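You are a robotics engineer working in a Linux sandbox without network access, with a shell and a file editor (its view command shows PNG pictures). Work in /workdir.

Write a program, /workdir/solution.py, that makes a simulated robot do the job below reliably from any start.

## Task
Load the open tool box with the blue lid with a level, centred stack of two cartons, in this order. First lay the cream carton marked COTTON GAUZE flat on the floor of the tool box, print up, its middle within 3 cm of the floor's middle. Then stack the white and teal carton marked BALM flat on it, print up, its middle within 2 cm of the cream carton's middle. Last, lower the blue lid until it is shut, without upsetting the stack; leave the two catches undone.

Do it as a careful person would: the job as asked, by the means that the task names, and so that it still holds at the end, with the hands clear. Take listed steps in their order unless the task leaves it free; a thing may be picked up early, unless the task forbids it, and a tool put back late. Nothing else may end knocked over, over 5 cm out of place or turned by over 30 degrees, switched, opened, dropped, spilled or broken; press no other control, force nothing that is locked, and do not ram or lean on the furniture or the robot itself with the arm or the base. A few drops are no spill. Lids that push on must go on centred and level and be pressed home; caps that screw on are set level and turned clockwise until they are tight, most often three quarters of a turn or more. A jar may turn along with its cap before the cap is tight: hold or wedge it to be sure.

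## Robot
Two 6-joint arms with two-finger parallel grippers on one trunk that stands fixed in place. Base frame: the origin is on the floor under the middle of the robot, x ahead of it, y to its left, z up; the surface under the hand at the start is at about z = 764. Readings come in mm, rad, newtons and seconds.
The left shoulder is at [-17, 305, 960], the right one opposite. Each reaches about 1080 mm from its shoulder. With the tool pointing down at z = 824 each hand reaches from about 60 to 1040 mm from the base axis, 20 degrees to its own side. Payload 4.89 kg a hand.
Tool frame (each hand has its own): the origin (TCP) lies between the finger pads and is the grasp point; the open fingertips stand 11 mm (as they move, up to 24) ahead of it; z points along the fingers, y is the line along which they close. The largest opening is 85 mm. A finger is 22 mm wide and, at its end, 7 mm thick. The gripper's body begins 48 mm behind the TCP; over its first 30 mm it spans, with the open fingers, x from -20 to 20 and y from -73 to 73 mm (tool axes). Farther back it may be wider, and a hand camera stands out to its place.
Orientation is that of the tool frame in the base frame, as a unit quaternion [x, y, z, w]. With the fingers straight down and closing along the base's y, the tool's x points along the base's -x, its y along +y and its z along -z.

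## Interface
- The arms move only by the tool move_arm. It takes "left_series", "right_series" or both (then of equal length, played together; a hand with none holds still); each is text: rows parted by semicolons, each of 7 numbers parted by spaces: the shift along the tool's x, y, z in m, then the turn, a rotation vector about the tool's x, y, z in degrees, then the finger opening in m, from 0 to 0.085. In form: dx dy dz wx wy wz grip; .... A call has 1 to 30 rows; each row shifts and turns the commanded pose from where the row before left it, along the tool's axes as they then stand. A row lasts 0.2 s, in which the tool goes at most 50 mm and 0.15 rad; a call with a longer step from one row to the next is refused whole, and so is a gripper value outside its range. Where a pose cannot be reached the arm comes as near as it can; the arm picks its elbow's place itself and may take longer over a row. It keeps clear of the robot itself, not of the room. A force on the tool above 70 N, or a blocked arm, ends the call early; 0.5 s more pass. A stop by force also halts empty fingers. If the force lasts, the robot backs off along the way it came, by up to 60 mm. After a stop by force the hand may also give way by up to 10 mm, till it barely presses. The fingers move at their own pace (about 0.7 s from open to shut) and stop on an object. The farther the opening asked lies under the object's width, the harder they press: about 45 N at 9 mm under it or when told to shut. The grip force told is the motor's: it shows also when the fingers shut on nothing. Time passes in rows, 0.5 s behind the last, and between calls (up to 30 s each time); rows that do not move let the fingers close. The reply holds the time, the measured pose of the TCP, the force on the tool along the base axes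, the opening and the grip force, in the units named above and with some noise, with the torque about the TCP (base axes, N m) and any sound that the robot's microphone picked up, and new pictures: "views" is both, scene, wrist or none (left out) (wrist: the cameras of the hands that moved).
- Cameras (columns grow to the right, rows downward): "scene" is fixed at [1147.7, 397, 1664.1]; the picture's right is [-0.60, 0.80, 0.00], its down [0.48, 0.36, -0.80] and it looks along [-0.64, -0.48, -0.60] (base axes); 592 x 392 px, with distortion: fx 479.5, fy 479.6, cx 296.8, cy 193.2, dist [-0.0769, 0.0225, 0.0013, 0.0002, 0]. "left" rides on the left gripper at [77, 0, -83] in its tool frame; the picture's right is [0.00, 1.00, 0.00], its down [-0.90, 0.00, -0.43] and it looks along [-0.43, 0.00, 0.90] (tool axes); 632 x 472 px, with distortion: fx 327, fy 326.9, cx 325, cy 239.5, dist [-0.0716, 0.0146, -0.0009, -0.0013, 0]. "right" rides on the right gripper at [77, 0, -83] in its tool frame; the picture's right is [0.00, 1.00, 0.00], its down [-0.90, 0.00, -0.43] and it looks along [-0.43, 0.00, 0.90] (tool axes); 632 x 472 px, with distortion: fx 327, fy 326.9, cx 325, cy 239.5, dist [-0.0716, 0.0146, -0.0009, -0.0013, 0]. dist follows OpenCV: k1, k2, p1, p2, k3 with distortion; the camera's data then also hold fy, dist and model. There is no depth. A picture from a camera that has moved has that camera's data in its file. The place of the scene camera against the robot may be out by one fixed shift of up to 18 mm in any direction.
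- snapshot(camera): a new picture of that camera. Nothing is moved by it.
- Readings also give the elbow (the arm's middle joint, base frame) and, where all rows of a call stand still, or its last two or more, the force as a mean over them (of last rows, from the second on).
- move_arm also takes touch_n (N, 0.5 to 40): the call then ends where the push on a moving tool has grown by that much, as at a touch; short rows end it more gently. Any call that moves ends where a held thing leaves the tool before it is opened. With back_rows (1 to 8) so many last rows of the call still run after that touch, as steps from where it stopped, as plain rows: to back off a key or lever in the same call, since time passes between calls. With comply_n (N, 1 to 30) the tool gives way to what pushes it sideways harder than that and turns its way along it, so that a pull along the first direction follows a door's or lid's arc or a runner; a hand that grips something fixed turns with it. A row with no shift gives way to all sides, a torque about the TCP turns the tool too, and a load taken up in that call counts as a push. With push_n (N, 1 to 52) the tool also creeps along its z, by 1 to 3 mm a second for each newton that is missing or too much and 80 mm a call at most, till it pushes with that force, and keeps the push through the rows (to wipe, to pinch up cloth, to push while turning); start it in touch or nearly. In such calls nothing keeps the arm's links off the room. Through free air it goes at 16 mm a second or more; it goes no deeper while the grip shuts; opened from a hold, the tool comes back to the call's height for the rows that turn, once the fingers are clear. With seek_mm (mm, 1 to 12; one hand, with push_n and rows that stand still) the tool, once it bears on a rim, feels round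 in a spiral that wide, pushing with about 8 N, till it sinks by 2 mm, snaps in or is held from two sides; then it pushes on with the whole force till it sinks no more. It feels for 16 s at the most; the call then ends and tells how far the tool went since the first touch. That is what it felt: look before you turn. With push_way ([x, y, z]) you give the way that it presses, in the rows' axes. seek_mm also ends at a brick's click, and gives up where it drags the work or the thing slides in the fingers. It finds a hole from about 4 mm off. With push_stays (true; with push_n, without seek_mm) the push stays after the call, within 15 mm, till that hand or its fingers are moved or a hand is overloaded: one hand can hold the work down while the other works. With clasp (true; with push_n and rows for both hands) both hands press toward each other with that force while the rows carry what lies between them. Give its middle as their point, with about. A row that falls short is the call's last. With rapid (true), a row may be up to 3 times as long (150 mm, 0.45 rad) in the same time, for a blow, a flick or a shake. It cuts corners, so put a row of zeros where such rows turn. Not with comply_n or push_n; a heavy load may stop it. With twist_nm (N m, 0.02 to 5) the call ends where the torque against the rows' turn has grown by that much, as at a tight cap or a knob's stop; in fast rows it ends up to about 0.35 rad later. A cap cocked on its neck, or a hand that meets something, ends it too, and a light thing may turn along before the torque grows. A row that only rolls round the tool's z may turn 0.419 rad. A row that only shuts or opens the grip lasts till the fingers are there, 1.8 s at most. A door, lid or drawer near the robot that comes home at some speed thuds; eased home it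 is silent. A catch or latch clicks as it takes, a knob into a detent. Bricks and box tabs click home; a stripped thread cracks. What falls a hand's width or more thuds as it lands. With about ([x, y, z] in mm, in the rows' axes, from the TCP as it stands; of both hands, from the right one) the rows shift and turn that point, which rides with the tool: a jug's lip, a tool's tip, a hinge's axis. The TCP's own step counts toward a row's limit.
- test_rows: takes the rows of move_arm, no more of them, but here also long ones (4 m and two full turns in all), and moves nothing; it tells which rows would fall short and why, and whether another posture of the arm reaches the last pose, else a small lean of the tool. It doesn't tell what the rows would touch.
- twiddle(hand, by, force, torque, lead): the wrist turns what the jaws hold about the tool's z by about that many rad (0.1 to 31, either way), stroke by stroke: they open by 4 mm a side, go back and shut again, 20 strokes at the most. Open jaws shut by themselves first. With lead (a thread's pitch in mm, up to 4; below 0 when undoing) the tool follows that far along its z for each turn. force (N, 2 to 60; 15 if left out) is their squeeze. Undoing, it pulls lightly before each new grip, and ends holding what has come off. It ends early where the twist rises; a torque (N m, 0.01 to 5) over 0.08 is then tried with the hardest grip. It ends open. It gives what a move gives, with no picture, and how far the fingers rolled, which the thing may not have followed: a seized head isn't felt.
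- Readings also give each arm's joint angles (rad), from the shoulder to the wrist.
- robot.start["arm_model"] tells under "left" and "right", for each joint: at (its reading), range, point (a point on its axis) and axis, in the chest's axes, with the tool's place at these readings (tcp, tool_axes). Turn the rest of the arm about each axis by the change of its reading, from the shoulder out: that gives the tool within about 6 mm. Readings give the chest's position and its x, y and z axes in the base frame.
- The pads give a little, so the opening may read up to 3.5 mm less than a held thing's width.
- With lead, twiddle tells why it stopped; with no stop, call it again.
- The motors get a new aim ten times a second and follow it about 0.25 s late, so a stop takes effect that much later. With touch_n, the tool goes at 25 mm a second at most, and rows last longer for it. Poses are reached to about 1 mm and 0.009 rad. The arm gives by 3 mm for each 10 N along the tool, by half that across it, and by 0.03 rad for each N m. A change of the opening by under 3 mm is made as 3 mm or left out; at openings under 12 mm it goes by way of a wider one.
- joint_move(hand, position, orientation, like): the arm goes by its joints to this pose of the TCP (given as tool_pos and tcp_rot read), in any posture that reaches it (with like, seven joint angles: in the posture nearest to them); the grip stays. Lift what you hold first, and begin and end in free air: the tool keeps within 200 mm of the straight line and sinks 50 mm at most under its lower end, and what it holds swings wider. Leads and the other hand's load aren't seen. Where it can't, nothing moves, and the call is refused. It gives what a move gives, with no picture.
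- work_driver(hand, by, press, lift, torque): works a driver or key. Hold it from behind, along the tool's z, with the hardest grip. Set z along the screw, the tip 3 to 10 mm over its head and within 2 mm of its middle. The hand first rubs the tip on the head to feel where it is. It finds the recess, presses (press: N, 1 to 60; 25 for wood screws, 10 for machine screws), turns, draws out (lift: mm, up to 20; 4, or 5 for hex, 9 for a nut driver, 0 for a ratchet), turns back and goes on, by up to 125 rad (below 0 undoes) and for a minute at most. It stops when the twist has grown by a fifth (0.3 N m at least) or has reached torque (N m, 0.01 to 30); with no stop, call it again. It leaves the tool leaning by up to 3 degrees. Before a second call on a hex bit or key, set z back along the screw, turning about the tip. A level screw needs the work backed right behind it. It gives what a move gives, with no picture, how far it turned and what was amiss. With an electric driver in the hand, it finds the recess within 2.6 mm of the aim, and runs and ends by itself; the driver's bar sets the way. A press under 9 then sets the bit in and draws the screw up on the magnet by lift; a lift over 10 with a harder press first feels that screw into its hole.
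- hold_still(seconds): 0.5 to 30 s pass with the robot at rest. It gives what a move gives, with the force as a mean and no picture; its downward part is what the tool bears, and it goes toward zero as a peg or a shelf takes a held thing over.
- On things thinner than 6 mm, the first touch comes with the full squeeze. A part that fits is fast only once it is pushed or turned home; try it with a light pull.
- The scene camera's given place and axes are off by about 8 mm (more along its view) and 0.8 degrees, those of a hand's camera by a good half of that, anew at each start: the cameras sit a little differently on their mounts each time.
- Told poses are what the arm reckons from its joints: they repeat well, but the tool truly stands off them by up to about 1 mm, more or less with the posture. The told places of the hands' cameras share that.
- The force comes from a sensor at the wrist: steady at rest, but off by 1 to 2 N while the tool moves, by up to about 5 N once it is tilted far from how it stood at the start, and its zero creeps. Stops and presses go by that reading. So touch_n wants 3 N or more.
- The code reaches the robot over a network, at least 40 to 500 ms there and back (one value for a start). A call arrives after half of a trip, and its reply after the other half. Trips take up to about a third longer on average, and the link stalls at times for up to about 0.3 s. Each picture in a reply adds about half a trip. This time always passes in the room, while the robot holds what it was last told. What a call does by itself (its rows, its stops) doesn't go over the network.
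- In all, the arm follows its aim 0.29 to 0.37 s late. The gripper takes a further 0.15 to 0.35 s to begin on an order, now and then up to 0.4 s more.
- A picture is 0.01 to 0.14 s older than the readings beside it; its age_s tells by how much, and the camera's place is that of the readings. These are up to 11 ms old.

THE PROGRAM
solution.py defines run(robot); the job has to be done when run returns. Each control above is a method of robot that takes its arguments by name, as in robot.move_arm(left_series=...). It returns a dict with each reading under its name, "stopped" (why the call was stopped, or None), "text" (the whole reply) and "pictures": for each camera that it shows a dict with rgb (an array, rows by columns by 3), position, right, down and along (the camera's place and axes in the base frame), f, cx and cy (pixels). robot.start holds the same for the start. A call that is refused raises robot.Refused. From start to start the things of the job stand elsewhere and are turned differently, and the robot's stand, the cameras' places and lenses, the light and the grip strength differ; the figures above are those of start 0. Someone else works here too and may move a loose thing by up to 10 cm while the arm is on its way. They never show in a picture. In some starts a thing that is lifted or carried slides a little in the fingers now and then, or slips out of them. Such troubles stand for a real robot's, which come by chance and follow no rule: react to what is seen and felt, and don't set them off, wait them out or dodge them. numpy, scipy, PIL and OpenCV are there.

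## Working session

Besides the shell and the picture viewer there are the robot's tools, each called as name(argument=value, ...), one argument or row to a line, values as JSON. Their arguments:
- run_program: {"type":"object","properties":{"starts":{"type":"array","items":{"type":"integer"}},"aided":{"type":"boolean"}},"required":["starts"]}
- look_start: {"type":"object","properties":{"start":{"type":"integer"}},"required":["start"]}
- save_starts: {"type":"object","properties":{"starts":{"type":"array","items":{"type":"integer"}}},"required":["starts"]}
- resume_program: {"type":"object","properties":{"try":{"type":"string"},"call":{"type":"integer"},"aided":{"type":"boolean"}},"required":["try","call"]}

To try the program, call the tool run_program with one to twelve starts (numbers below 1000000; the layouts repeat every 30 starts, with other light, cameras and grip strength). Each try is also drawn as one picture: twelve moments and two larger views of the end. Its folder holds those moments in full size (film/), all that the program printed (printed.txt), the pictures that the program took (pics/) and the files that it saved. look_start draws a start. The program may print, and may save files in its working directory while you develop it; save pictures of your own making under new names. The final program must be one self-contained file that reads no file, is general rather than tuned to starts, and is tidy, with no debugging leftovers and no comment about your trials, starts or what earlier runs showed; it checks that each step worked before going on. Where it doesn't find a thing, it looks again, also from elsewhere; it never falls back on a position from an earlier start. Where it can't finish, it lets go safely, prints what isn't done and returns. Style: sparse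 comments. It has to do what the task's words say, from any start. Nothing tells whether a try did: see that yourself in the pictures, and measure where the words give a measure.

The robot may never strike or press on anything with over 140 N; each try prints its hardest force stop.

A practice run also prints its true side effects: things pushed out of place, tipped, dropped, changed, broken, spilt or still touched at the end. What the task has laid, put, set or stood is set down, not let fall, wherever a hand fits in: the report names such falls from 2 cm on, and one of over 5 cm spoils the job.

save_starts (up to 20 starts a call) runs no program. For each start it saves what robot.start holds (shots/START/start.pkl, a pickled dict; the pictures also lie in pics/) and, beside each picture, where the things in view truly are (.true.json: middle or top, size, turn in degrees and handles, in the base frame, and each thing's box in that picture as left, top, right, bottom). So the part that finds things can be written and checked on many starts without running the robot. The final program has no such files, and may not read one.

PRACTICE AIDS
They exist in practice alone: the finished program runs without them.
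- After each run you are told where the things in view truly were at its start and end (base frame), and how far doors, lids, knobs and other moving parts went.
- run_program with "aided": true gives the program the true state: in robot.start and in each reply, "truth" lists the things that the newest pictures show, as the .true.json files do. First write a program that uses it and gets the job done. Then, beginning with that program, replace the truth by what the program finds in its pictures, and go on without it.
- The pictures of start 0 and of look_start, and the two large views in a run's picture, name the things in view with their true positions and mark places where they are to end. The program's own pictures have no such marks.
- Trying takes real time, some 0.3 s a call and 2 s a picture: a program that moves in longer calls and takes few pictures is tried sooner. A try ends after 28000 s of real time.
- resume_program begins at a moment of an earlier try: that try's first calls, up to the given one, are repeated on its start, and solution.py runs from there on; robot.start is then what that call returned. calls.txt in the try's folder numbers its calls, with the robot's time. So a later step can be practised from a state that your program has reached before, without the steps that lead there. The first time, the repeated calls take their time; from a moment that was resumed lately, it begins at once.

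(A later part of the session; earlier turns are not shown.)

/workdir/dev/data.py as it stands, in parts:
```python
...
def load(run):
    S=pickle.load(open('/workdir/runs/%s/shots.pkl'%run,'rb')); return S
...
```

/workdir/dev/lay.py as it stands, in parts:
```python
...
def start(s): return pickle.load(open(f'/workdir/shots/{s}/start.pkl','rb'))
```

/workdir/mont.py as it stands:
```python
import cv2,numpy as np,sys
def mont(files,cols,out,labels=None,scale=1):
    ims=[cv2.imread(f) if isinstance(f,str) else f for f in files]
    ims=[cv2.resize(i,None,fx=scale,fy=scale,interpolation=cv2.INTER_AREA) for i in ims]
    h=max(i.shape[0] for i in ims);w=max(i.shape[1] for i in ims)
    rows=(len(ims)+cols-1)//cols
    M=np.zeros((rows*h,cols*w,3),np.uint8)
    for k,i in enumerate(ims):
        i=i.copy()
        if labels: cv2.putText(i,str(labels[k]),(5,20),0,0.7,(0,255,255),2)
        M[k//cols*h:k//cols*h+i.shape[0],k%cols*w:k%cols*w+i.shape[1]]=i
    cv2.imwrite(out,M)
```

```bash
cd /workdir/dev && cat p4_move.py p5_job.py aid2.py
```

```text
# ---------------------------------------------------------------- moving

class Hands:
    """Plays paths on the robot and keeps the latest readings."""

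    def __init__(self, robot):
        self.robot = robot
        self.grip = {hand: OPEN for hand in HANDS}
        self.reply = robot.start

    def at(self, hand):
        T = pose(self.reply[hand + "_tool_pos"])
        T[:3, :3] = Rotation.from_quat(self.reply[hand + "_tcp_rot"]).as_matrix()
        return T

    def opening(self, hand):
        return self.reply[hand + "_opening"]

    def holds(self, hand):
        """Whether something keeps the fingers from the opening asked."""
        return self.opening(hand) > self.grip[hand] + 1.3 and self.reply[hand + "_gripper_force"] > 1.5

    def send(self, hand, rows, **guard):
        series = "; ".join(" ".join("%.6f" % v for v in row) for row in rows)
        self.reply = self.robot.move_arm(**{hand + "_series": series}, views="none", **guard)
        return self.reply["stopped"]

    def play(self, hand, path, grips=None, step=30.0, **guard):
        """Follow poses, with an opening for each; returns why the arm was stopped, or None."""
        rows, at = [], self.at(hand)
        for T, grip in zip(path, np.broadcast_to(self.grip[hand] if grips is None else grips, len(path))):
            for to in line(at, T, step, 7.5):
                change = inv(at) @ to
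                rows.append([*change[:3, 3] / 1000, *rotvec(change), grip / 1000])
                at = to
        rows.append([0] * 6 + rows[-1][6:])
        for part in np.array_split(rows, (len(rows) + 29) // 30):
            self.grip[hand] = part[-1, 6] * 1000
            if self.send(hand, part, **guard):
                return self.reply["stopped"]
        return None

    def feel(self, hand, goal, force, step=5.0):
        """Go straight toward a pose till something is met twice; returns the distance left."""
        for _ in range(2):
            if not self.play(hand, [goal], step=step, touch_n=force):
                break
        return apart(self.at(hand), goal)[0]

    def set_grip(self, hand, opening):
        if abs(opening - self.grip[hand]) > 0.5:
            self.grip[hand] = opening
            self.send(hand, [[0] * 6 + [opening / 1000]] * 4)


# ---------------------------------------------------------------- the job

SIDE = {"left": 1, "right": -1}
PARK = {hand: pointing_down((300, 560 * SIDE[hand], 1250)) for hand in HANDS}
SQUEEZE = 3.5


def survey_poses(hand):
    side = SIDE[hand]
    return [pointing_down((380, 170 * side, 1200), -60 * side), pointing_down((440, 20 * side, 1250), 0, 12),
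            pointing_down((330, -20 * side, 1200), 50 * side)]


class Job:
    def __init__(self, robot):
        self.robot, self.world, self.hands = robot, World(), Hands(robot)
        self.eyes = Eyes(robot, self.world, self.hands)
        self.world.arms = {hand: Arm(robot.start, hand) for hand in HANDS}
        self.world.resting = {hand: self.hands.at(hand) for hand in HANDS}
        self.hand = "left"
        self.laid = set()
        self.blocked = {GAUZE: [], BALM: []}
        self.lid_tries = []
        self.shut = False

    def undone(self):
        steps = ["the %s is not in its place" % name for name in (GAUZE, BALM) if not self.in_place(name)]
        return steps + ["the lid is not shut"] * (not self.shut)

    def in_place(self, name):
        if name not in self.laid or (name == BALM and not self.in_place(GAUZE)):
            return False
        T, goal = self.world.cartons[name], final_goals(self.world, name)[0][0]
        off = T[:3, 3] - goal[:3, 3]
        return np.hypot(*off[:2]) < {GAUZE: 18, BALM: 11}[name] and abs(off[2]) < 10 and tilt_of(T) < 8

    def do(self):
        self.survey()
        for _ in range(30):
            name = next((name for name in (GAUZE, BALM) if not self.in_place(name)), None)
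            if name is None and self.shut:
                return
            try:
                if name is None:
                    self.shut_lid()
                else:
                    self.advance(name)
            except Upset as upset:
                print("Looking again:", upset)
                self.look_again(name)
        raise Trouble("too many tries failed")

    # ------------------------------------------------------------ getting about and looking

    def go(self, hand, goal, opening=OPEN):
        """Bring a hand to a pose through free space, after parking the other one."""
        if hand != self.hand:
            self.park()
            self.hand = hand
        widest = max(opening, self.hands.grip[hand])
        path = route(self.world, hand, self.hands.at(hand), goal, widest)
        if path is None:
            raise Upset("no clear route for the %s hand" % hand)
        stopped = self.hands.play(hand, path, opening)
        if stopped or apart(self.hands.at(hand), goal)[0] > 8:
            raise Upset("the %s hand didn't arrive (%s)" % (hand, stopped))

    def park(self):
        if apart(self.hands.at(self.hand), PARK[self.hand])[0] > 10:
            self.go(self.hand, PARK[self.hand])
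        self.world.resting[self.hand] = PARK[self.hand]

    def views_from(self, hand, poses):
        views = []
        for T in poses:
            try:
                self.go(hand, T)
                views.append(self.eyes.view(hand))
            except Upset as upset:
                print("Leaving out a view:", upset)
        return views

    def views_of(self, point, distance, count=3):
        """Pictures of a place from several sides, by the working hand if it reaches there."""
        poses = {hand: look_poses(self.world, hand, point, distance, count) for hand in HANDS}
        hand = max(HANDS, key=lambda hand: len(poses[hand]) + 1.5 * (hand == self.hand and len(poses[hand]) > 0))
        return self.views_from(hand, poses[hand])

    def wider_views(self):
        """More and more pictures of the table, for as long as something is still missing."""
        for x, y in ((380, 100), (420, -180), (400, 380), (680, 150), (700, -150)):
            yield self.views_of((x, y, self.world.table), 430)

    def survey(self):
        views = []
        for hand in ("right", "left"):
            own = [self.eyes.first_view(hand)] + self.views_from(hand, survey_poses(hand))
            self.eyes.calibrate(hand, own)
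            views += own
        self.eyes.map_table(views)
        self.locate(views, (GAUZE, BALM))
        for name, T in self.world.cartons.items():
            self.world.bare |= box_distance(apply(inv(T), map_points(T[2, 3])), 0, SIZE[name] / 2) < 6

    def locate(self, views, names):
        """Find the tool box and the named cartons, with further views for what these don't show."""
        missing = ["tool box", *names]
        for views in itertools.chain([views], self.wider_views()):
            if "tool box" in missing and self.eyes.find_box(views):
                missing.remove("tool box")
            for name in [name for name in missing if "tool box" not in missing]:
                T = self.eyes.find_carton(name, views)
                if T is not None:
                    self.moved_to(name, T)
                    missing.remove(name)
            if not missing:
                return
        raise Trouble("couldn't find the " + " and the ".join(missing))

    def moved_to(self, name, T):
        if name in self.world.cartons and apart(self.world.cartons[name], T)[0] > 15:
            self.blocked[name] = []
            self.laid.discard(name)
        self.world.cartons[name] = T

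    def look_again(self, name):
        """After an upset: look round the place where it happened, then at whatever is unaccounted for."""
        if name is None:
            return self.look_at_lid()
        place = self.world.cartons[name][:3, 3]
        views = self.views_of((*place[:2], self.world.table), 350)
        lost = []
        for other, T in self.world.cartons.items():
            if other == name or self.eyes.track_carton(other, views, T) is None and np.hypot(*(T[:3, 3] - place)[:2]) < 260:
                lost.append(other)
        self.locate(views, lost)

    def confirm(self, name, within):
        """Check with the working hand's camera that a carton is still about where it was."""
        old = self.world.cartons[name]
        T = self.eyes.track_carton(name, [self.eyes.view(self.hand)], old)
        if T is None or apart(old, T)[0] > within or apart(old, T)[1] > within:
            raise Upset("the %s isn't where it was" % name)
        self.world.cartons[name] = T

    # ------------------------------------------------------------ cartons

    def advance(self, name):
        """Do the next thing that brings a carton nearer to its place."""
        world = self.world
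        if world.lid < 70:
            raise Trouble("the lid is down already")
        face = top_face(world.cartons[name])
        if name == GAUZE and (world.in_box(world.cartons[BALM]) or lies_on(world, BALM, GAUZE)):
            name, face = BALM, top_face(world.cartons[BALM])
        elif self.transfer(name, final_goals(world, name), final=True):
            return
        if face != "print" and self.transfer(name, table_goals(world, name, next_face(face))):
            return
        steps = [lambda: self.slide(name), lambda: self.transfer(name, table_goals(world, name, [face]))]
        if not any(step() for step in (steps[::-1] if world.in_box(world.cartons[name]) else steps)):
            raise Trouble("no way to take the " + name)

    def transfer(self, name, goals, final=False):
        """Take a carton to one of the goals; False if there is no way to."""
        world, hands = self.world, self.hands
        plan = next(transfers(world, name, goals, self.blocked[name]), None)
        if plan is None:
            return False
        hand, grasp, goal = plan
        self.laid.discard(name)
        lift = self.grip(name, hand, grasp)
        opening = release_opening(grasp_width(name, grasp))
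        try:
            leave = way_out(world, hand, goal @ grasp, name, opening, apply(inv(grasp), carton_points(name)))[1]
            self.carry(name, grasp, lift[-1], leave[-1])
            self.set_down(name, grasp, goal, leave[-1], final)
        except Upset:
            if hands.holds(hand):
                self.carry(name, grasp, hands.at(hand), lift[-1])
                hands.feel(hand, shifted(lift[0], -6 * UP), 4)
                self.release(opening, lift[-1])
            raise
        self.confirm(name, 25)
        if final:
            self.laid.add(name)
        return True

    def grip(self, name, hand, grasp):
        """Close the fingers on a carton; returns the path by which to lift it."""
        world, hands = self.world, self.hands
        width = grasp_width(name, grasp)
        args = (name, release_opening(width), apply(inv(grasp), carton_points(name)))
        self.go(hand, way_out(world, hand, world.cartons[name] @ grasp, *args)[1][-1], args[1])
        self.confirm(name, 12)
        room, lift = way_out(world, hand, world.cartons[name] @ grasp, *args)
        if room < 1:
            raise Upset("no room for the fingers at the " + name)
        hands.play(hand, [lift[-1]])
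        try:
            if hands.feel(hand, lift[0], 5) > 4:
                raise Upset("the hand met something on its way to the " + name)
            self.confirm(name, 6)
            hands.set_grip(hand, width - SQUEEZE)
            if not hands.holds(hand) or hands.opening(hand) > width + 3:
                raise Upset("the fingers closed to %.0f mm at the %s" % (hands.opening(hand), name))
        except Upset:
            self.blocked[name].append(lift[0])
            self.release(args[1], lift[-1])
            raise
        return lift

    def check_hold(self, name, grasp, stopped):
        hand = self.hand
        if not self.hands.holds(hand):
            self.hands.set_grip(hand, release_opening(grasp_width(name, grasp)))
            below = (self.hands.at(hand) @ inv(grasp))[:2, 3]
            self.world.cartons[name] = resting_pose(name, "print", below, 0, self.world.table)
            self.blocked[name] = []
            self.hands.feel(hand, shifted(self.hands.at(hand), UP * max(0, self.world.table + RIM + 90 - self.hands.at(hand)[2, 3])), 8, 10)
            raise Upset("the %s slipped out of the fingers" % name)
        if stopped:
            raise Upset("the arm was stopped with the %s (%s)" % (name, stopped))

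    def carry(self, name, grasp, first, goal):
        path = carry_route(self.world, self.hand, first, goal, name, grasp)
        if path is None:
            raise Upset("no clear route for the " + name)
        self.check_hold(name, grasp, self.hands.play(self.hand, [first, *path], step=25))

    def set_down(self, name, grasp, goal, above, final):
        """See how the carton sits in the hand, lower it till it touches, and let go."""
        world, hands, hand = self.world, self.hands, self.hand
        view = self.eyes.view(hand)
        held = self.eyes.track_carton(name, [view], hands.at(hand) @ inv(grasp), held=True)
        if held is None:
            raise Upset("the %s doesn't sit in the hand as it should" % name)
        if final and not self.eyes.box_is_there(view, name, held):
            raise Upset("the tool box isn't where it was")
        tool = goal @ inv(held) @ hands.at(hand)
        opening = release_opening(grasp_width(name, grasp))
        if apart(tool, goal @ grasp)[1] < 3 or world.room(hand, tool[None], opening, name)[0] < LEAST_ROOM:
            tool = shifted(goal @ grasp, goal[:3, 3] - (goal @ grasp @ inv(hands.at(hand)) @ held)[:3, 3])
        near = shifted(tool, 30 * unit(above[:3, 3] - (goal @ grasp)[:3, 3]))
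        left = hands.feel(hand, near, 5, 8)
        if left < 4:
            left = hands.feel(hand, shifted(tool, 8 * UP), 4, 3)
        if left < 2:
            hands.play(hand, [shifted(tool, -12 * UP)], step=2, touch_n=4)
        self.check_hold(name, grasp, None)
        if hands.at(hand)[2, 3] - tool[2, 3] > 25:
            hands.play(hand, [above], step=15)
            raise Upset("the %s met something above its place" % name)
        world.cartons[name] = goal
        self.release(opening, above)

    def release(self, opening, above):
        self.hands.set_grip(self.hand, opening)
        if self.hands.feel(self.hand, above, 8, 10) > 10:
            raise Upset("the hand met something on its way up")

    def slide(self, name):
        """Drag a carton by its top to where it is easier to take; False if there is no way to."""
        world, hands = self.world, self.hands
        plan = next(slides(world, name, self.blocked[name]), None)
        if plan is None:
            return False
        hand, tool, shift = plan
        self.laid.discard(name)
        back = pose((0, 0, -50))
        self.go(hand, tool @ back, PRESS_OPENING)
        self.confirm(name, 12)
        left = hands.feel(hand, tool @ pose((0, 0, 14)), 3, 3)
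        if 3 < left < 28:
            at = hands.at(hand)
            hands.play(hand, [at] * 3 + [shifted(at, shift)], step=5, push_n=4, push_way=list(-at[2, :3]))
            world.cartons[name] = shifted(world.cartons[name], (*(hands.at(hand) - at)[:2, 3], 0))
            self.blocked[name] = []
        self.release(PRESS_OPENING, hands.at(hand) @ back)
        self.look_again(name)
        return True

    # ------------------------------------------------------------ lid

    def look_at_lid(self):
        middle = apply(lid_pose(self.world.box, self.world.lid / 2), BAR[None])[0]
        self.locate(self.views_of(middle, 230, 2), ())
        self.shut = self.world.lid < 3

    def shut_lid(self):
        world, hands = self.world, self.hands
        plans = lid_plans(world, self.lid_tries)
        if not plans:
            raise Trouble("no way to take the lid, which stands at %.0f degrees" % world.lid)
        hand, kind, grip = plans[0]
        self.lid_tries.append(kind)

        def tool(angle):
            return lid_pose(world.box, angle) @ grip(angle)[0]

        def back(angle):
            return pose((0, 0, -max(10, stand_off(world, hand, tool(angle), grip(angle)[1], angle)[0])))

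        first, opening = world.lid, grip(world.lid)[1]
        self.go(hand, tool(first) @ back(first), opening)
        if not self.eyes.track_lid(self.eyes.view(hand)):
            raise Upset("the lid isn't where it was")
        near = tool(first) @ back(first)
        hands.play(hand, [near])
        try:
            if hands.feel(hand, tool(first), 4, 3) > 5:
                raise Upset("the hand met the lid too early")
            if kind == "bar":
                hands.set_grip(hand, 18)
                if not hands.holds(hand) or hands.opening(hand) > 28:
                    raise Upset("the fingers closed to %.0f mm at the lid's handle" % hands.opening(hand))
        except Upset:
            self.release(opening, near)
            raise
        angles = np.concatenate([np.arange(first, 8, -2.0), np.arange(min(first, 8), -1.6, -0.5)])
        for force in (15, 25, 38):
            openings = None if kind == "bar" else [grip(a)[1] for a in angles]
            stopped = hands.play(hand, [tool(a) for a in angles], openings, touch_n=force)
            reached = min(angles, key=lambda a: apart(tool(a), hands.at(hand))[0])
            angles = angles[angles <= reached]
            if not stopped or reached < 1 or (kind == "bar" and not hands.holds(hand)):
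                break
        world.lid = max(reached, 0)
        self.release(grip(world.lid)[1], hands.at(hand) @ back(world.lid))
        self.look_at_lid()


def lies_on(world, upper, lower):
    offset = world.cartons[upper][:3, 3] - world.cartons[lower][:3, 3]
    return offset[2] > 12 and np.hypot(*offset[:2]) < 90


def run(robot):
    job = Job(robot)
    try:
        job.do()
    except (Trouble, robot.Refused) as trouble:
        print("Giving up:", trouble)
    try:
        job.park()
    except (Trouble, robot.Refused) as trouble:
        print("The hand stays where it is:", trouble)
    print("Not done: " + "; ".join(job.undone()) if job.undone() else "Done.")


import pickle
KEY={GAUZE:'gauze box',BALM:'balm box'}
class Eyes:
    def __init__(s,robot,world,hands):
        s.robot,s.w,s.h=robot,world,hands; s.T={}; s.shots=[]; s.upd(robot.start)
    def upd(s,r):
        for x in r.get('truth') or []: s.T.setdefault(x['name'],{}).update(x)
    def keep(s,hand,r):
        import traceback
        v=dict(cam=hand,pic=r['pictures'][hand],truth=pickle.loads(pickle.dumps(s.T)),seen=[x['name'] for x in r['truth']],tool=s.h.at(hand),opening=s.h.opening(hand),time=s.h.reply['time_s'],
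               tag='/'.join(f.name for f in traceback.extract_stack()[-6:-2]),box=s.w.box,cartons=dict(s.w.cartons))
        s.shots.append(v); pickle.dump(s.shots,open('shots.pkl','wb')); return v
    def first_view(s,hand):
        v=s.keep(hand,s.robot.start); v['tool']=Hands(s.robot).at(hand); return v
    def view(s,hand):
        r=s.robot.snapshot(camera=hand); s.upd(r); return s.keep(hand,r)
    def calibrate(s,*a): pass
    def map_table(s,v): s.w.bare[50:200,200:500]=True
    def find_box(s,v):
        l=s.T['tool box lid']; a=np.arctan2(-l['axis'][1],-l['axis'][0]); t=s.T.get('tool box',{})
        old=s.w.box
        s.w.box=pose([l['pivot'][0]+106*np.sin(a),l['pivot'][1]-106*np.cos(a),764],(0,0,np.degrees(a))); s.w.lid=l['now']
        if old is not None and apart(old,s.w.box)[0]>3: print('BOX MOVED',old[:2,3].round(),s.w.box[:2,3].round())
        return True
    def track_lid(s,v): return s.find_box(v)
    def box_is_there(s,v,n,held):
        old=s.w.box; s.find_box(v); return apart(old,s.w.box)[0]<6
    def find_carton(s,n,v):
        t=s.T[KEY[n]]
        if t['tilt']>3: print('TUMBLED',n,t); raise Trouble('tumbled')
        if n in s.w.cartons: print('found',n[:4],t['centre'],t['yaw'])
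        return pose(t['centre'],(0,0,t['yaw']))
    def track_carton(s,n,v,guess,held=False):
        t=s.T[KEY[n]]; T=pose(t['centre'],(0,0,t['yaw']))
        if held:
            print('held',n[:4],(T-guess)[:3,3].round(1),t['tilt'],round(yaw_of(T)-yaw_of(guess))%360); return T
        if apart(T,guess)[0]>15: print('MOVED',n[:4],guess[:3,3].round(),t['centre'],t['yaw']); return None
        return T
_send=Hands.send
def send(self,hand,rows,**g):
    t=self.reply['time_s']; r=_send(self,hand,rows,**g); heard=[l for l in self.reply['text'].split('\n') if 'heard' in l]
    if (r and 'as much as was asked' not in r) or heard: print('t %.0f+%.1f'%(t,self.reply['time_s']-t),(r or '')[:62],'of',len(rows),self.at(hand)[:3,3].round(),heard or '')
    return r
Hands.send=send
_lp=lid_plans
def lid_plans(w,t):
    p=_lp(w,t); print('lid',w.lid,p[0][:2],getattr(p[0][2],'keywords',None) and list(p[0][2].keywords.values())[1:] or p[0][2](0)[0][:3,2].round(2)); return p
```

```bash
cd /workdir/dev && cat p2_plan.py
```

```text
# ---------------------------------------------------------------- planning

LEAST_ROOM, STEEPEST, PRESS_OPENING = 4.0, 118.0, 20.0


def carton_points(name):
    """Points on a carton's edges, in its frame: x along the print, z out of it."""
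    grid = [p for p in itertools.product((-1, -0.5, 0, 0.5, 1), (-1, 0, 1), (-1, 1)) if abs(p[0]) == 1 or p[1]]
    return np.array(grid) * SIZE[name] / 2


@functools.lru_cache(None)
def carton_grasps(name, across):
    """Tool poses in the carton's frame that close along one of its axes, the pads well on its faces."""
    size, axes, grasps = SIZE[name], np.eye(3), []
    other = 3 - across
    reach, half = size[0] / 2 - 26, size[other] / 2
    for angle, offset, flip in itertools.product(np.radians(range(0, 360, 15)), np.linspace(-reach, reach, 7), (1, -1)):
        sin, cos = np.sin(angle), np.cos(angle).round(6)
        level = max(6 - half + fingertip(size[across]) * abs(cos) + 11 * abs(sin), half - 30)
        T = pose(offset * axes[0] + np.sign(cos) * level * axes[other])
        y, z = flip * axes[across], -sin * axes[0] - cos * axes[other]
        T[:3, :3] = np.column_stack([np.cross(y, z), y, z])
        grasps.append(T)
    return np.array(grasps)


def grasp_width(name, grasp):
    return SIZE[name][np.argmax(np.abs(grasp[:3, 1]))]


def release_opening(width):
    return min(OPEN, width + 16)


def swollen(name, grasp):
    """Points round a held carton in the tool frame, with room for it to slide down or sag."""
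    points = apply(inv(grasp), carton_points(name) * (1 + 24 / SIZE[name]))
    return np.concatenate([points, points + (0, 0, 15)])


def sweep(arm, A, B):
    """Straight path on which the last joint turns evenly, so that it stays in its range."""
    rolls = arm.solve(np.array([A, B]))[0][:, 5]
    axis = np.cross(A[:3, 2], B[:3, 2])
    swing = np.degrees(np.arctan2(np.linalg.norm(axis), A[:3, 2] @ B[:3, 2]))
    axis = axis / max(np.linalg.norm(axis), 1e-9)
    n = 1 + int(max(apart(A, B)[0] / 25, swing / 6, abs(rolls[1] - rolls[0]) / 0.12))
    t = np.arange(1, n + 1) / n
    path = np.tile(A, (n, 1, 1))
    path[:, :3, :3] = Rotation.from_rotvec(np.outer(t, axis * swing), degrees=True).as_matrix() @ A[:3, :3]
    path[:, :3, 3] += np.outer(t, B[:3, 3] - A[:3, 3])
    return arm.with_roll(path, rolls[0] + t * (rolls[1] - rolls[0]))


def route(world, hand, A, B, opening=OPEN, target=None, load=None):
    """A clear path from A to B that stays above low clutter, or None."""
    arm, args = world.arms[hand], (opening, target, load)
    ends = world.room(hand, np.array([A, B]), *args)
    if not np.isfinite(ends[1]):
        return None
    lowest = min(A[2, 3], B[2, 3], world.table + 150) - 1
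    roll = arm.solve(np.array([A, B]))[0][:, 5].mean()
    rng = np.random.default_rng(0)

    def detours(T):
        found = [shifted(T, UP * h) for h in (40, 80, 130, 190, 260)]
        for _ in range(40):
            V = shifted(T, -T[:3, 2] * rng.uniform(0, 60) + rng.uniform((-170, -170, 0), (60, 170, 280)))
            if rng.random() < 0.4:
                V = arm.with_roll(pointing_down(V[:3, 3], 0, rng.uniform(0, 25))[None], roll)[0]
            found.append(V)
        return found

    def leg(P, Q, margin, widening):
        path = sweep(arm, P, Q)
        if path[:, 2, 3].min() < lowest or np.abs(np.diff(arm.solve(np.array([P, *path]))[0], axis=0)).max() > 0.6:
            return None
        gone, left = (np.linalg.norm(path[:, :3, 3] - T[:3, 3], axis=1) for T in (A, B))
        wanted = np.minimum(margin, ends[1] - 1 + widening * left)
        wanted = np.minimum(wanted, np.where(gone < 60, ends[0] - 1, np.inf))
        wanted = np.minimum(wanted, max(ends[0], 0) - 1 + 0.15 * gone)
        return path if np.all(world.room(hand, path, *args) >= wanted) else None

    nothing = np.zeros((0, 4, 4))
    for care in ((20, 0.15), (9, 0)):
        direct = leg(A, B, *care)
        if direct is not None:
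            return direct
        firsts = [(V, path) for V in detours(A) for path in [leg(A, V, *care)] if path is not None]
        lasts = [(V, path) for V in detours(B) for path in [leg(V, B, *care)] if path is not None]
        pairs = itertools.product([(A, nothing)] + firsts, [(B, nothing)] + lasts)
        pairs = sorted(pairs, key=lambda p: len(p[0][1]) + len(p[1][1]) + apart(p[0][0], p[1][0])[0] / 25)
        for (P, first), (Q, last) in pairs[:200]:
            middle = leg(P, Q, *care)
            if middle is not None:
                return np.concatenate([first, middle, last])
    return None


def look_poses(world, hand, point, distance, count):
    """Reachable poses that point at a place from different sides."""
    poses = np.array([pointing_down(point, yaw, tilt) @ pose((0, 0, -distance))
                      for tilt in (0, 12, 24, 40) for yaw in range(0, 360, 30)])
    poses = poses[world.room(hand, poses) >= 15]
    cameras = apply(poses, CAMERA[None])[:, 0]
    chosen, spread = [], np.full(len(poses), 250.0)
    while len(poses) and len(chosen) < count and spread.max() > 60:
        k = np.argmax(spread - 3 * np.abs(165 - tilt_of(poses)) - 0.1 * cameras[:, 0])
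        chosen.append(poses[k])
        spread = np.minimum(spread, np.linalg.norm(cameras - cameras[k], axis=1))
        spread[spread <= 60] = -np.inf
    return sorted(chosen, key=lambda T: world.arms[hand].solve(T[None])[0][0, 5])


def way_out(world, hand, T, name, opening, load=None):
    """The roomiest short path away from a carton, straight up or back along the fingers: (room, path)."""
    back, best = -T[:3, 2], (-np.inf, None)
    rise = max(85, world.table + RIM + 80 - T[2, 3]) if world.in_box(T) else 85
    for way in [UP] if back[2] > 0.99 else [UP, unit(UP + back), back]:
        path = np.array([shifted(T, way * rise / way[2] * k / 6) for k in range(7)])
        room = world.path_room(hand, path, opening, name)
        if load is not None and room > best[0] + 1:
            room = min(room, world.room(hand, path[1:], opening, name, load).min())
        if room > best[0] + 1:
            best = (room, path)
    return best


def carry_route(world, hand, A, B, name, grasp):
    """Path for a held carton, rising clear of everything first where there is room for that."""
    args = (grasp_width(name, grasp), name, swollen(name, grasp))
    climb = line(A, shifted(A, UP * max(B[2, 3] - A[2, 3], 0)))
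    if world.path_room(hand, climb, *args) >= LEAST_ROOM:
        rest = route(world, hand, climb[-1], B, *args)
        if rest is not None:
            return np.concatenate([climb, rest])
    return route(world, hand, A, B, *args)


def awkwardness(world, tools, opening, room):
    """Cost of tool poses at a carton: for leaning, for little room and for clutter near by."""
    tilt = 180 - tilt_of(tools)
    tight = np.where(room >= LEAST_ROOM, 30 / np.maximum(room, 1), 12 - np.maximum(room, -500) / 3)
    risk = 0 if world.in_box(tools[0]) else 6 * world.clutter_risk(tools, opening)
    return 0.05 * tilt + 0.001 * tilt ** 2 + tight + risk


def picks(world, name, blocked):
    """For each hand and closing axis: hand, opening, grasps, their room and their cost.

    Grasps near the tool poses in blocked count as having no room.
    """
    carton = world.cartons[name]
    for across, hand in itertools.product((1, 2), HANDS):
        if abs(carton[2, across]) < 0.65:
            grasps = carton_grasps(name, across)
            grasps = grasps[tilt_of(carton @ grasps) > STEEPEST]
            tools, opening = carton @ grasps, release_opening(SIZE[name][across])
            room = world.room(hand, tools, opening, name)
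            for T in blocked:
                room[(np.linalg.norm(tools[:, :3, 3] - T[:3, 3], axis=1) < 20) & (tools[:, :3, 2] @ T[:3, 2] > 0.93)] = -20
            yield hand, opening, grasps, room, awkwardness(world, tools, opening, room) + 0.2 * np.abs(grasps[:, 0, 3])


def transfers(world, name, goals, blocked):
    """Ways to take a carton to one of the goals (pose, cost), best first: (hand, grasp, goal)."""
    found = []
    for hand, opening, grasps, room, effort in picks(world, name, blocked):
        for goal, cost in goals:
            usable = np.flatnonzero((room >= LEAST_ROOM) & (tilt_of(goal @ grasps) > STEEPEST))
            if len(usable):
                tools = goal @ grasps[usable]
                there = world.room(hand, tools, opening, name)
                total = effort[usable] + cost + awkwardness(world, tools, opening, there)
                found += [(t, hand, grasps[k], goal) for t, k, r in zip(total, usable, there) if r >= LEAST_ROOM]
    for _, hand, grasp, goal in sorted(found, key=lambda f: f[0])[:100]:
        args = (name, release_opening(grasp_width(name, grasp)), apply(inv(grasp), carton_points(name)))
        room, lift = way_out(world, hand, world.cartons[name] @ grasp, *args)
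        if room < LEAST_ROOM:
            continue
        room, leave = way_out(world, hand, goal @ grasp, *args)
        if room >= LEAST_ROOM and carry_route(world, hand, lift[-1], leave[-1], name, grasp) is not None:
            yield hand, grasp, goal


def final_goals(world, name):
    if name == BALM:
        under = world.cartons[GAUZE]
        xyz = (*under[:2, 3], world.table + FLOOR + SIZE[GAUZE][2] + SIZE[BALM][2] / 2)
        return [(pose(xyz, (0, 0, yaw_of(under) + turn)), turn % 180 / 4) for turn in (0, 90, 180, 270)]
    return [(world.box @ pose((0, -aside, FLOOR + SIZE[GAUZE][2] / 2), (0, 0, turn)), aside / 2 + turn % 180 / 30)
            for turn in (0, 90, 180, 270) for aside in (0, 8)]


def next_face(face):
    """Resting faces that are one quarter turn nearer to print up."""
    return ["print"] if face in ("print", "end", "other end") else ["end", "other end"]


def table_goals(world, name, faces):
    """Poses (pose, cost) at the roomiest bare places of the table, with one of the faces up."""
    points = map_points(world.table + 20).reshape(1, -1, 3)
    local = np.abs(apply(inv(world.box), points) - (0, 25, 0))
    free = world.bare & ((world.carton_distance(points, name) > 20) & np.any(local[..., :2] > (230, 200), axis=-1)).reshape(MAP_CELLS)
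    space = cv2.distanceTransform(free.astype(np.uint8), cv2.DIST_L2, 3).ravel() * MAP_STEP
    points = points[0]
    score = np.minimum(space, 120) - 0.08 * np.linalg.norm(points - world.cartons[name][:3, 3], axis=1)
    score[(space < 60) | (points[:, 0] > 650)] = -np.inf
    goals = []
    for rank in range(3):
        best = points[np.argmax(score)]
        if np.isfinite(score.max()):
            goals += [(resting_pose(name, face, best[:2], yaw, world.table), 2 * rank)
                      for face in faces for yaw in range(0, 360, 45)]
        score[np.linalg.norm(points - best, axis=1) < 90] = -np.inf
    return goals


def presses(world, name):
    """Tool poses with the fingertips on the middle of a carton's top."""
    carton = world.cartons[name]
    axis = np.argmax(np.abs(carton[2, :3]))
    top = carton[:3, 3] + carton[:3, axis] * np.sign(carton[2, axis]) * SIZE[name][axis] / 2
    fingers = hand_spheres(PRESS_OPENING)[0]
    for tilt, yaw in itertools.product((0, 20, -20, 35, -35, 50), range(0, 360, 30)):
        T = pointing_down((0, 0, 0), yaw, tilt)
        tips = apply(T, fingers[:, :3]) - np.outer(fingers[:, 3], UP)
        yield shifted(T, top - tips[tips[:, 2] < tips[:, 2].min() + 0.1].mean(axis=0))


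def slides(world, name, blocked):
    """Ways to drag a carton by its top to where it is easier to take: (hand, tool pose, shift)."""
    carton, found = world.cartons[name], []
    points = apply(carton, carton_points(name))

    def cost_at(shift):
        world.cartons[name] = shifted(carton, shift)
        cost = min(pick[4].min() for pick in picks(world, name, blocked))
        world.cartons[name] = carton
        return cost

    now = cost_at(0)
    for length, angle in itertools.product((25, 50, 85, 130), np.radians(range(0, 360, 30))):
        shift = length * np.array([np.cos(angle), np.sin(angle), 0])
        swept = points + np.linspace(0, 1, 14)[:, None, None] * shift
        gap = np.minimum(world.tub_distance(swept), world.carton_distance(swept, name)).min(axis=1)
        bare = 1 if world.in_box(carton) else world.over_bare(swept[-1]).mean()
        if gap.min() >= min(gap[0], 8) - 2 and bare > 0.6:
            cost = cost_at(shift)
            if cost < now - 1.5:
                found.append((cost + 0.02 * length + 20 * (1 - bare), shift))
    tools = np.array(list(presses(world, name)))
    for _, shift in sorted(found, key=lambda f: f[0])[:12]:
        options = []
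        for hand in HANDS:
            stations = [shifted(tools, part * shift) @ pose((0, 0, -back)) for part in (0, 0.5, 1) for back in (0, 25, 50)]
            room = np.min([world.room(hand, T, PRESS_OPENING, name) for T in stations], axis=0)
            cost = awkwardness(world, tools, PRESS_OPENING, room)
            options += [(cost[k], hand, tools[k]) for k in np.flatnonzero(room >= LEAST_ROOM)]
        for _, hand, tool in sorted(options, key=lambda o: o[0])[:3]:
            yield hand, tool, shift


def bar_grip(lean, side, flip):
    """Tool pose in the lid's frame on the carry handle, the fingertips 2 mm off the lid."""
    T = pose(turn=(lean, 0, 0)) @ pointing_down((0, 0, 0), 0, -side) @ pose(turn=(0, 0, flip))
    fingers = hand_spheres(22)[0]
    spare = BAR[2] + (apply(T, fingers[:, :3])[:, 2] - fingers[:, 3]).min() - LID_TOP - 2
    return shifted(T, BAR - spare / T[2, 2] * T[:3, 2])


def fork_grip(angle, first, lean, sides, flip):
    """Tool pose in the lid's frame, and opening, with the open jaws astride its front edge.

    High up the outer finger pushes; lower down the lip rests on the inner one, which ends as
    a ramp whose tip reaches under the lip but stays outside the box's wall.
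    """
    slope = np.interp(angle, (8, 55, 70, max(first, 71)), (40, 0, 0, lean))
    side = np.interp(angle, (10, first), sides)
    along = np.interp(angle, (10, 50), (0, -np.clip(side, -35, 35)))
    _, deep, thick = apply(pose(turn=(min(slope, 0), 0, 0)), np.array([[0, 7, LID_TOP - LIP[2]]]))[0]
    play = np.interp(angle, (min(70, first - 10), first), (0, 10))
    opening = np.interp(angle, (30, 55), (OPEN, thick + 7 + 1.2 * play))
    depth = np.interp(angle, (1.5, 4, 8, 45, 70), (3.5, 8, 14, 18, deep + 14))
    sin, cos, tip = np.sin(np.radians(side)), np.cos(np.radians(side)), fingertip(opening)
    tcp = (along + 11 * cos * np.clip(side / 15, -1, 1) - tip * sin, depth - tip * cos - 11 * abs(sin), opening / 2 - play)
    T = pose(LIP, (-slope, 0, 0)) @ pose(tcp, (0, 0, -side)) @ pose(turn=(-90, 0, 0)) @ pose(turn=(0, 0, flip))
    return T, opening


def stand_off(world, hand, T, opening, angle):
    """How far the hand can back away from the lid along its fingers, and the room there."""
    lengths = (50, 35, 20, 10)
    room = world.room(hand, np.array([T @ pose((0, 0, -d)) for d in lengths]), opening, "lid", None, [angle] * 4)
    return next(((d, r) for d, r in zip(lengths, room) if r >= LEAST_ROOM), (0, 0))


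def lid_grips(first):
    """Ways to take a lid that stands at an angle: cost, kind, and grip and opening by angle."""
    for lean, side, flip in itertools.product((0, 8, 15), (0, 15, -15, 30, -30, 42, -42), (0, 180)):
        yield 12 + 0.4 * lean + 0.06 * abs(side), "bar", lambda a, T=bar_grip(lean, side, flip): (T, 50.0)
    if first > 66:
        for lean, end, start, flip in itertools.product((0, -15, -30), (0, 20, -20), (0, 22, -22, 42, -42), (0, 180)):
            grip = functools.partial(fork_grip, first=first, lean=lean, sides=(end, start), flip=flip)
            yield -0.1 * lean + 0.06 * abs(start) + 0.15 * abs(end), "fork", grip


def lid_plans(world, tries):
    """Ways to lower the lid, best first: (hand, kind, grip); kinds tried before cost more."""
    angles, found = np.linspace(world.lid, 0, 22), []
    lids = np.array([lid_pose(world.box, a) for a in angles])
    for cost, kind, grip in lid_grips(world.lid):
        tools, openings = zip(*[grip(a) for a in angles])
        path = lids @ np.array(tools)
        for hand in HANDS:
            room = min(world.path_room(hand, path[part], max(openings[part]), "lid", None, angles[part])
                       for part in (slice(0, 11), slice(10, None)))
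            if room >= LEAST_ROOM:
                (before, near), (after, far) = (stand_off(world, hand, path[k], openings[k], angles[k]) for k in (0, -1))
                if before >= 20 and after:
                    total = cost + 12 * tries.count(kind) + 80 / min(room, near, far, 12) + 200 / before + 40 / after
                    found.append((total, hand, kind, grip))
    return [f[1:] for f in sorted(found, key=lambda f: f[0])]
```

```bash
cd /workdir/dev && cat > v1.py <<'E'
exec(open('data.py').read())
S=load('012_start7')
for i,s in enumerate(S): print(i,s['cam'],s['tag'],s['tool'][:3,3].round(),round(s['opening']),s['seen'])
ims=[cv2.cvtColor(s['pic']['rgb'],cv2.COLOR_RGB2BGR) for s in S]
mont(ims[4:16],3,'/tmp/m.png',[str(i) for i in range(4,16)],1.0)
E
python3 v1.py
```

```text
0 right <module>/run/do/survey [ 366. -128. 1295.] 85 ['gauze box', 'tool box', 'balm box', 'tool box lid']
1 right run/do/survey/views_from [ 380. -170. 1200.] 85 ['gauze box', 'tool box', 'balm box', 'tool box lid']
2 right run/do/survey/views_from [ 440.  -20. 1250.] 85 ['gauze box', 'tool box', 'balm box', 'tool box lid']
3 right run/do/survey/views_from [ 330.   19. 1200.] 85 ['gauze box', 'tool box', 'balm box', 'tool box lid']
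4 left <module>/run/do/survey [ 323.  215. 1309.] 85 ['gauze box', 'tool box', 'balm box', 'tool box lid']
5 left run/do/survey/views_from [ 380.  170. 1201.] 85 ['gauze box', 'tool box', 'balm box', 'tool box lid']
6 left run/do/survey/views_from [ 440.   20. 1250.] 85 ['gauze box', 'tool box', 'balm box', 'tool box lid']
7 left run/do/survey/views_from [ 330.  -19. 1201.] 85 ['gauze box', 'tool box', 'balm box', 'tool box lid']
8 left advance/transfer/grip/confirm [264. 218. 873.] 85 ['gauze box', 'tool box', 'balm box', 'tool box lid', 'right tool box catch']
9 left advance/transfer/grip/confirm [266. 218. 789.] 85 ['gauze box', 'tool box', 'balm box', 'tool box lid', 'right tool box catch']
10 left do/advance/transfer/set_down [751. -76. 965.] 71 ['gauze box', 'tool box', 'balm box', 'tool box lid', 'tool box', 'left tool box catch', 'right tool box catch', 'spray bottle', 'rubber mallet']
11 left do/advance/transfer/confirm [751. -73. 969.] 85 ['gauze box', 'tool box', 'balm box', 'tool box lid', 'tool box', 'left tool box catch', 'right tool box catch', 'spray bottle', 'rubber mallet']
12 left advance/transfer/grip/confirm [348. 301. 877.] 78 ['gauze box', 'tool box', 'balm box', 'tool box lid', 'white foot panel', 'right tool box catch', 'rubber mallet']
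13 left advance/transfer/grip/confirm [346. 300. 792.] 78 ['gauze box', 'tool box', 'balm box', 'tool box lid', 'white foot panel', 'right tool box catch', 'rubber mallet']
14 left do/advance/transfer/set_down [751. -74. 968.] 61 ['gauze box', 'tool box', 'balm box', 'tool box lid', 'tool box', 'left tool box catch', 'right tool box catch', 'spray bottle', 'rubber mallet']
15 left do/advance/transfer/confirm [751. -74. 968.] 79 ['gauze box', 'tool box', 'balm box', 'tool box lid', 'tool box', 'left tool box catch', 'right tool box catch', 'spray bottle', 'rubber mallet']
16 right <module>/run/do/shut_lid [ 700. -268. 1121.] 72 ['gauze box', 'tool box', 'balm box', 'tool box lid', 'tool box', 'right tool box catch', 'left tool box catch']
17 right shut_lid/look_at_lid/views_of/views_from [ 751. -168. 1166.] 85 ['gauze box', 'tool box', 'balm box', 'tool box lid', 'tool box', 'left tool box catch', 'right tool box catch']
18 right shut_lid/look_at_lid/views_of/views_from [ 704.  -75. 1181.] 85 ['gauze box', 'tool box', 'balm box', 'tool box lid', 'right tool box catch', 'tool box', 'left tool box catch', 'spray bottle trigger']
```

View /tmp/m.png

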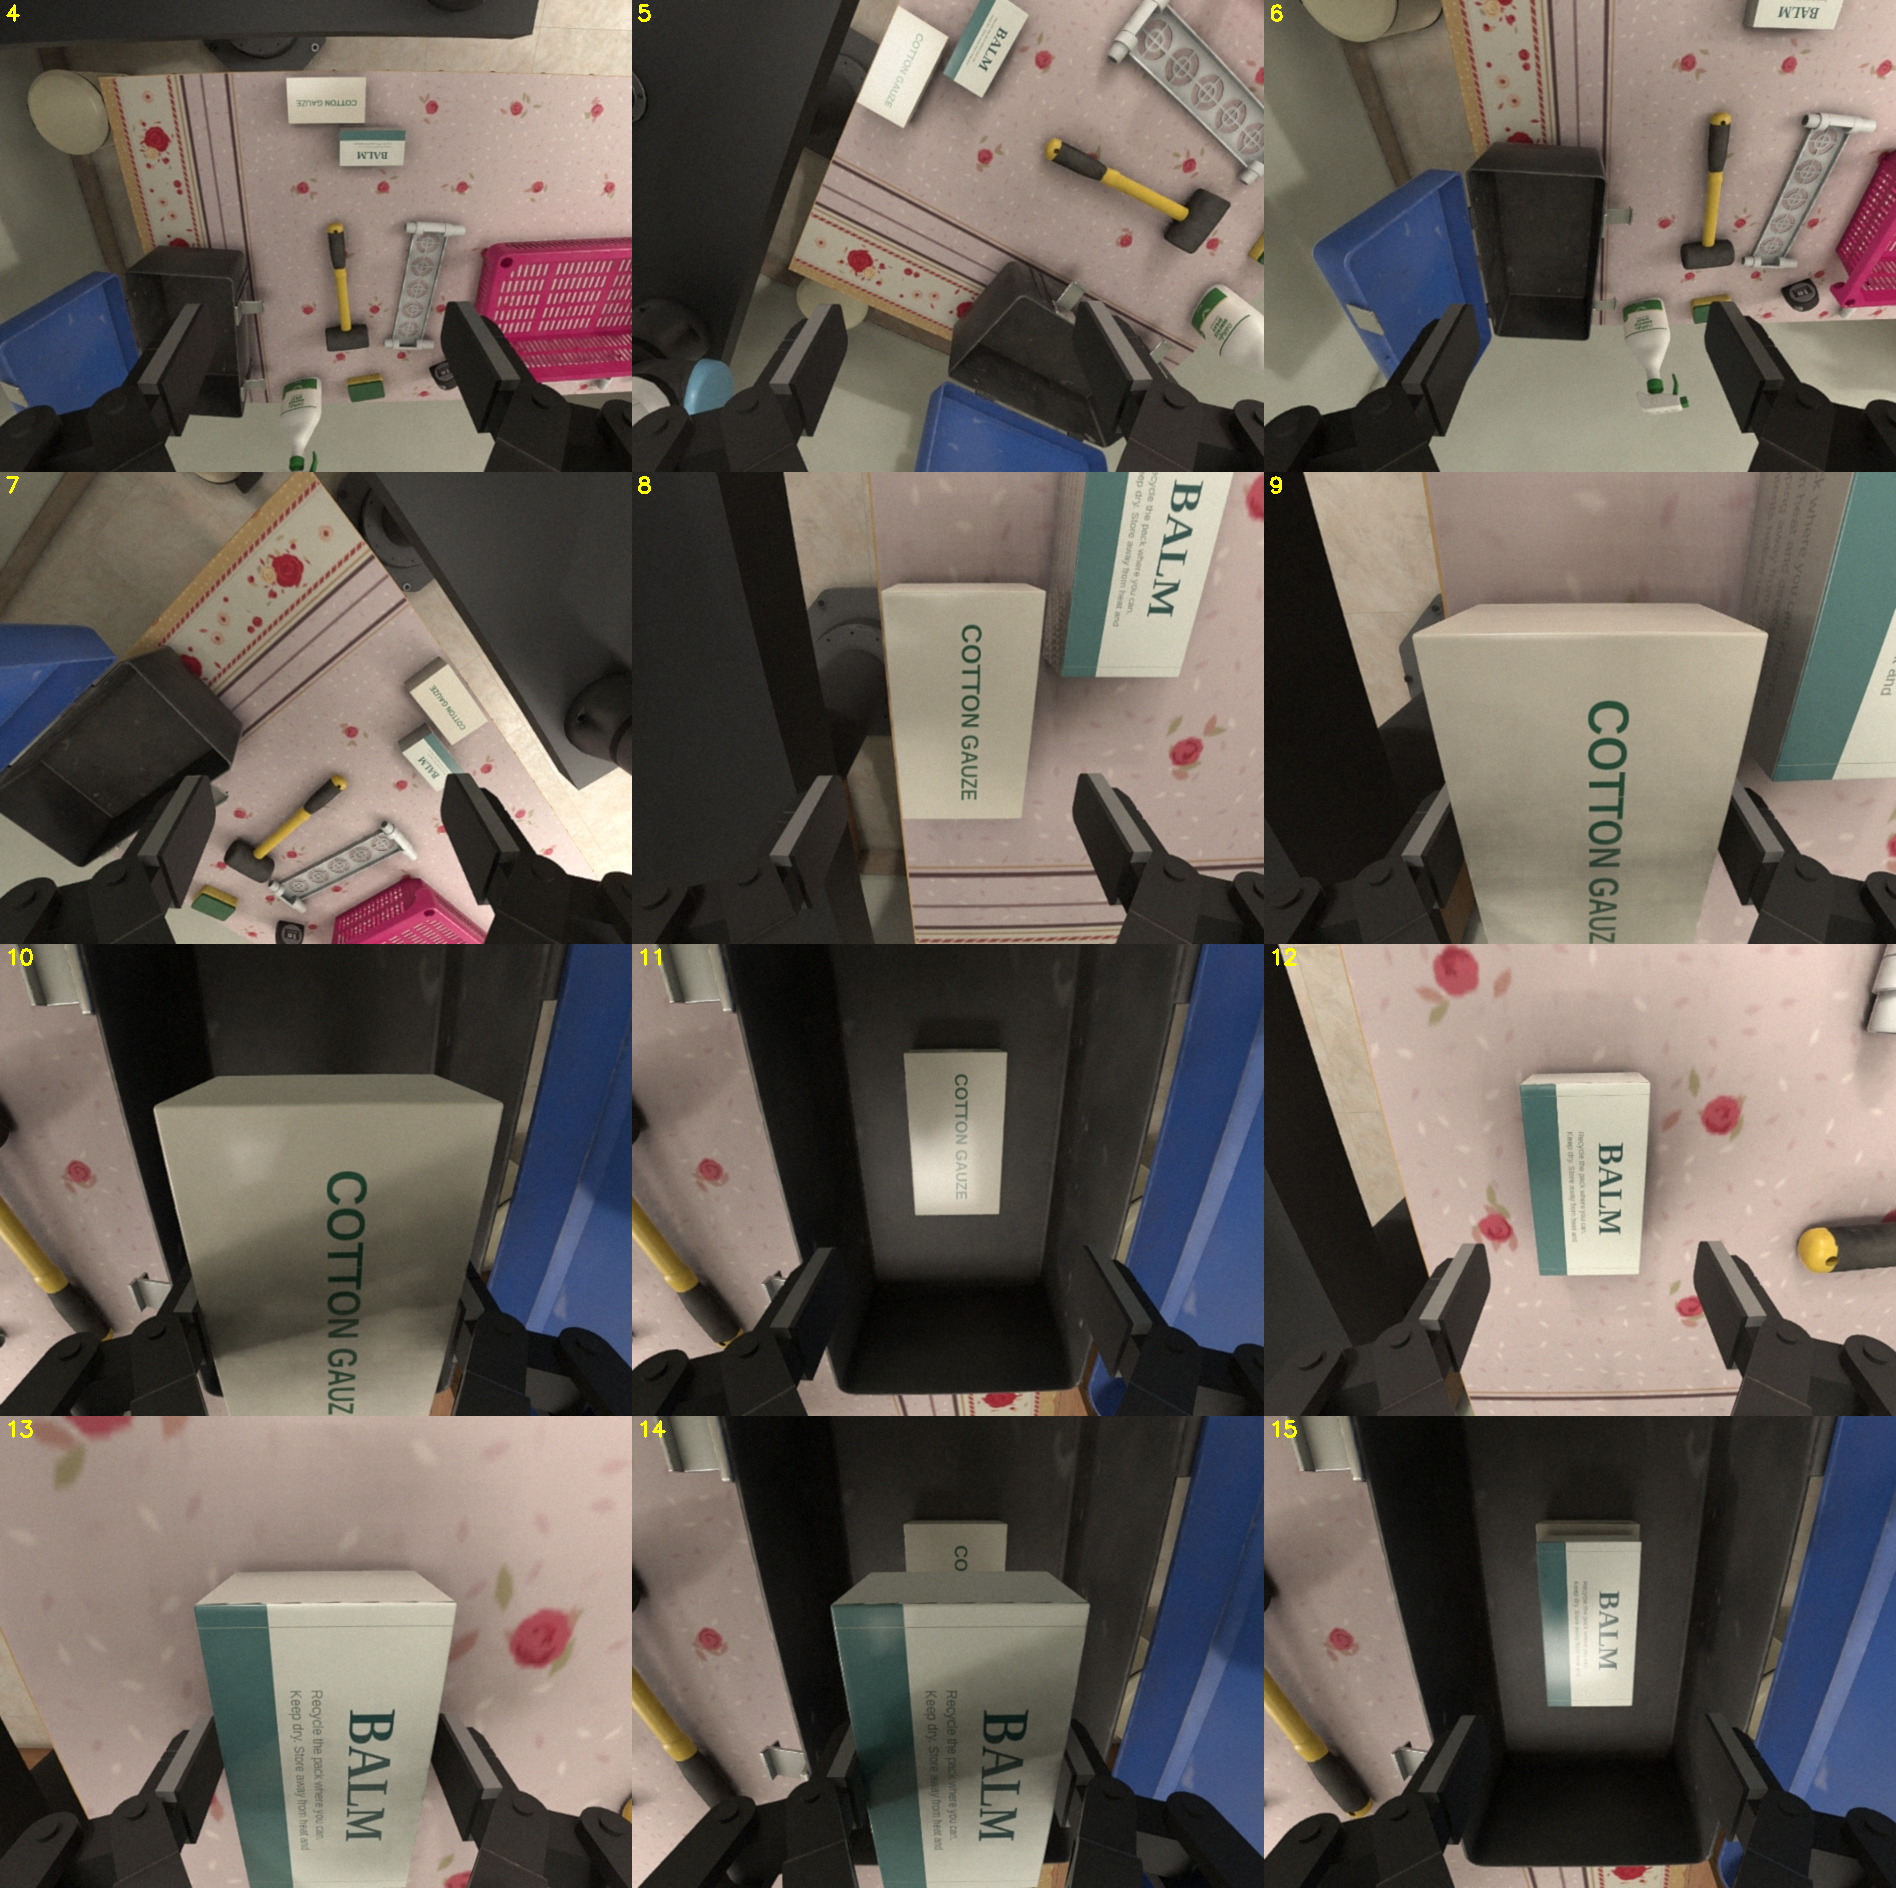

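```bash
cd /workdir/dev && cat > v2.py <<'E'
exec(open('data.py').read())
ims=[];L=[]
for s in range(40):
    st=pickle.load(open('/workdir/shots/%d/start.pkl'%s,'rb'))
    ims.append(cv2.cvtColor(st['pictures']['right']['rgb'],cv2.COLOR_RGB2BGR));L.append(str(s))
print(st.keys(), st['pictures']['right'].keys())
mont(ims,7,'/tmp/m.png',L,0.44)
E
python3 v2.py
```

```text
dict_keys(['stopped', 'text', 'time_s', 'left_tool_pos', 'left_tcp_rot', 'left_wrist_force', 'left_torque', 'left_opening', 'left_gripper_force', 'left_joint angles', 'left_elbow', 'right_tool_pos', 'right_tcp_rot', 'right_wrist_force', 'right_torque', 'right_opening', 'right_gripper_force', 'right_joint angles', 'right_elbow', 'chest position', 'chest axes', 'pictures', 'arm_model']) dict_keys(['position', 'right', 'down', 'along', 'f', 'cx', 'cy', 'fy', 'dist', 'model', 'age_s', 'rgb'])
```

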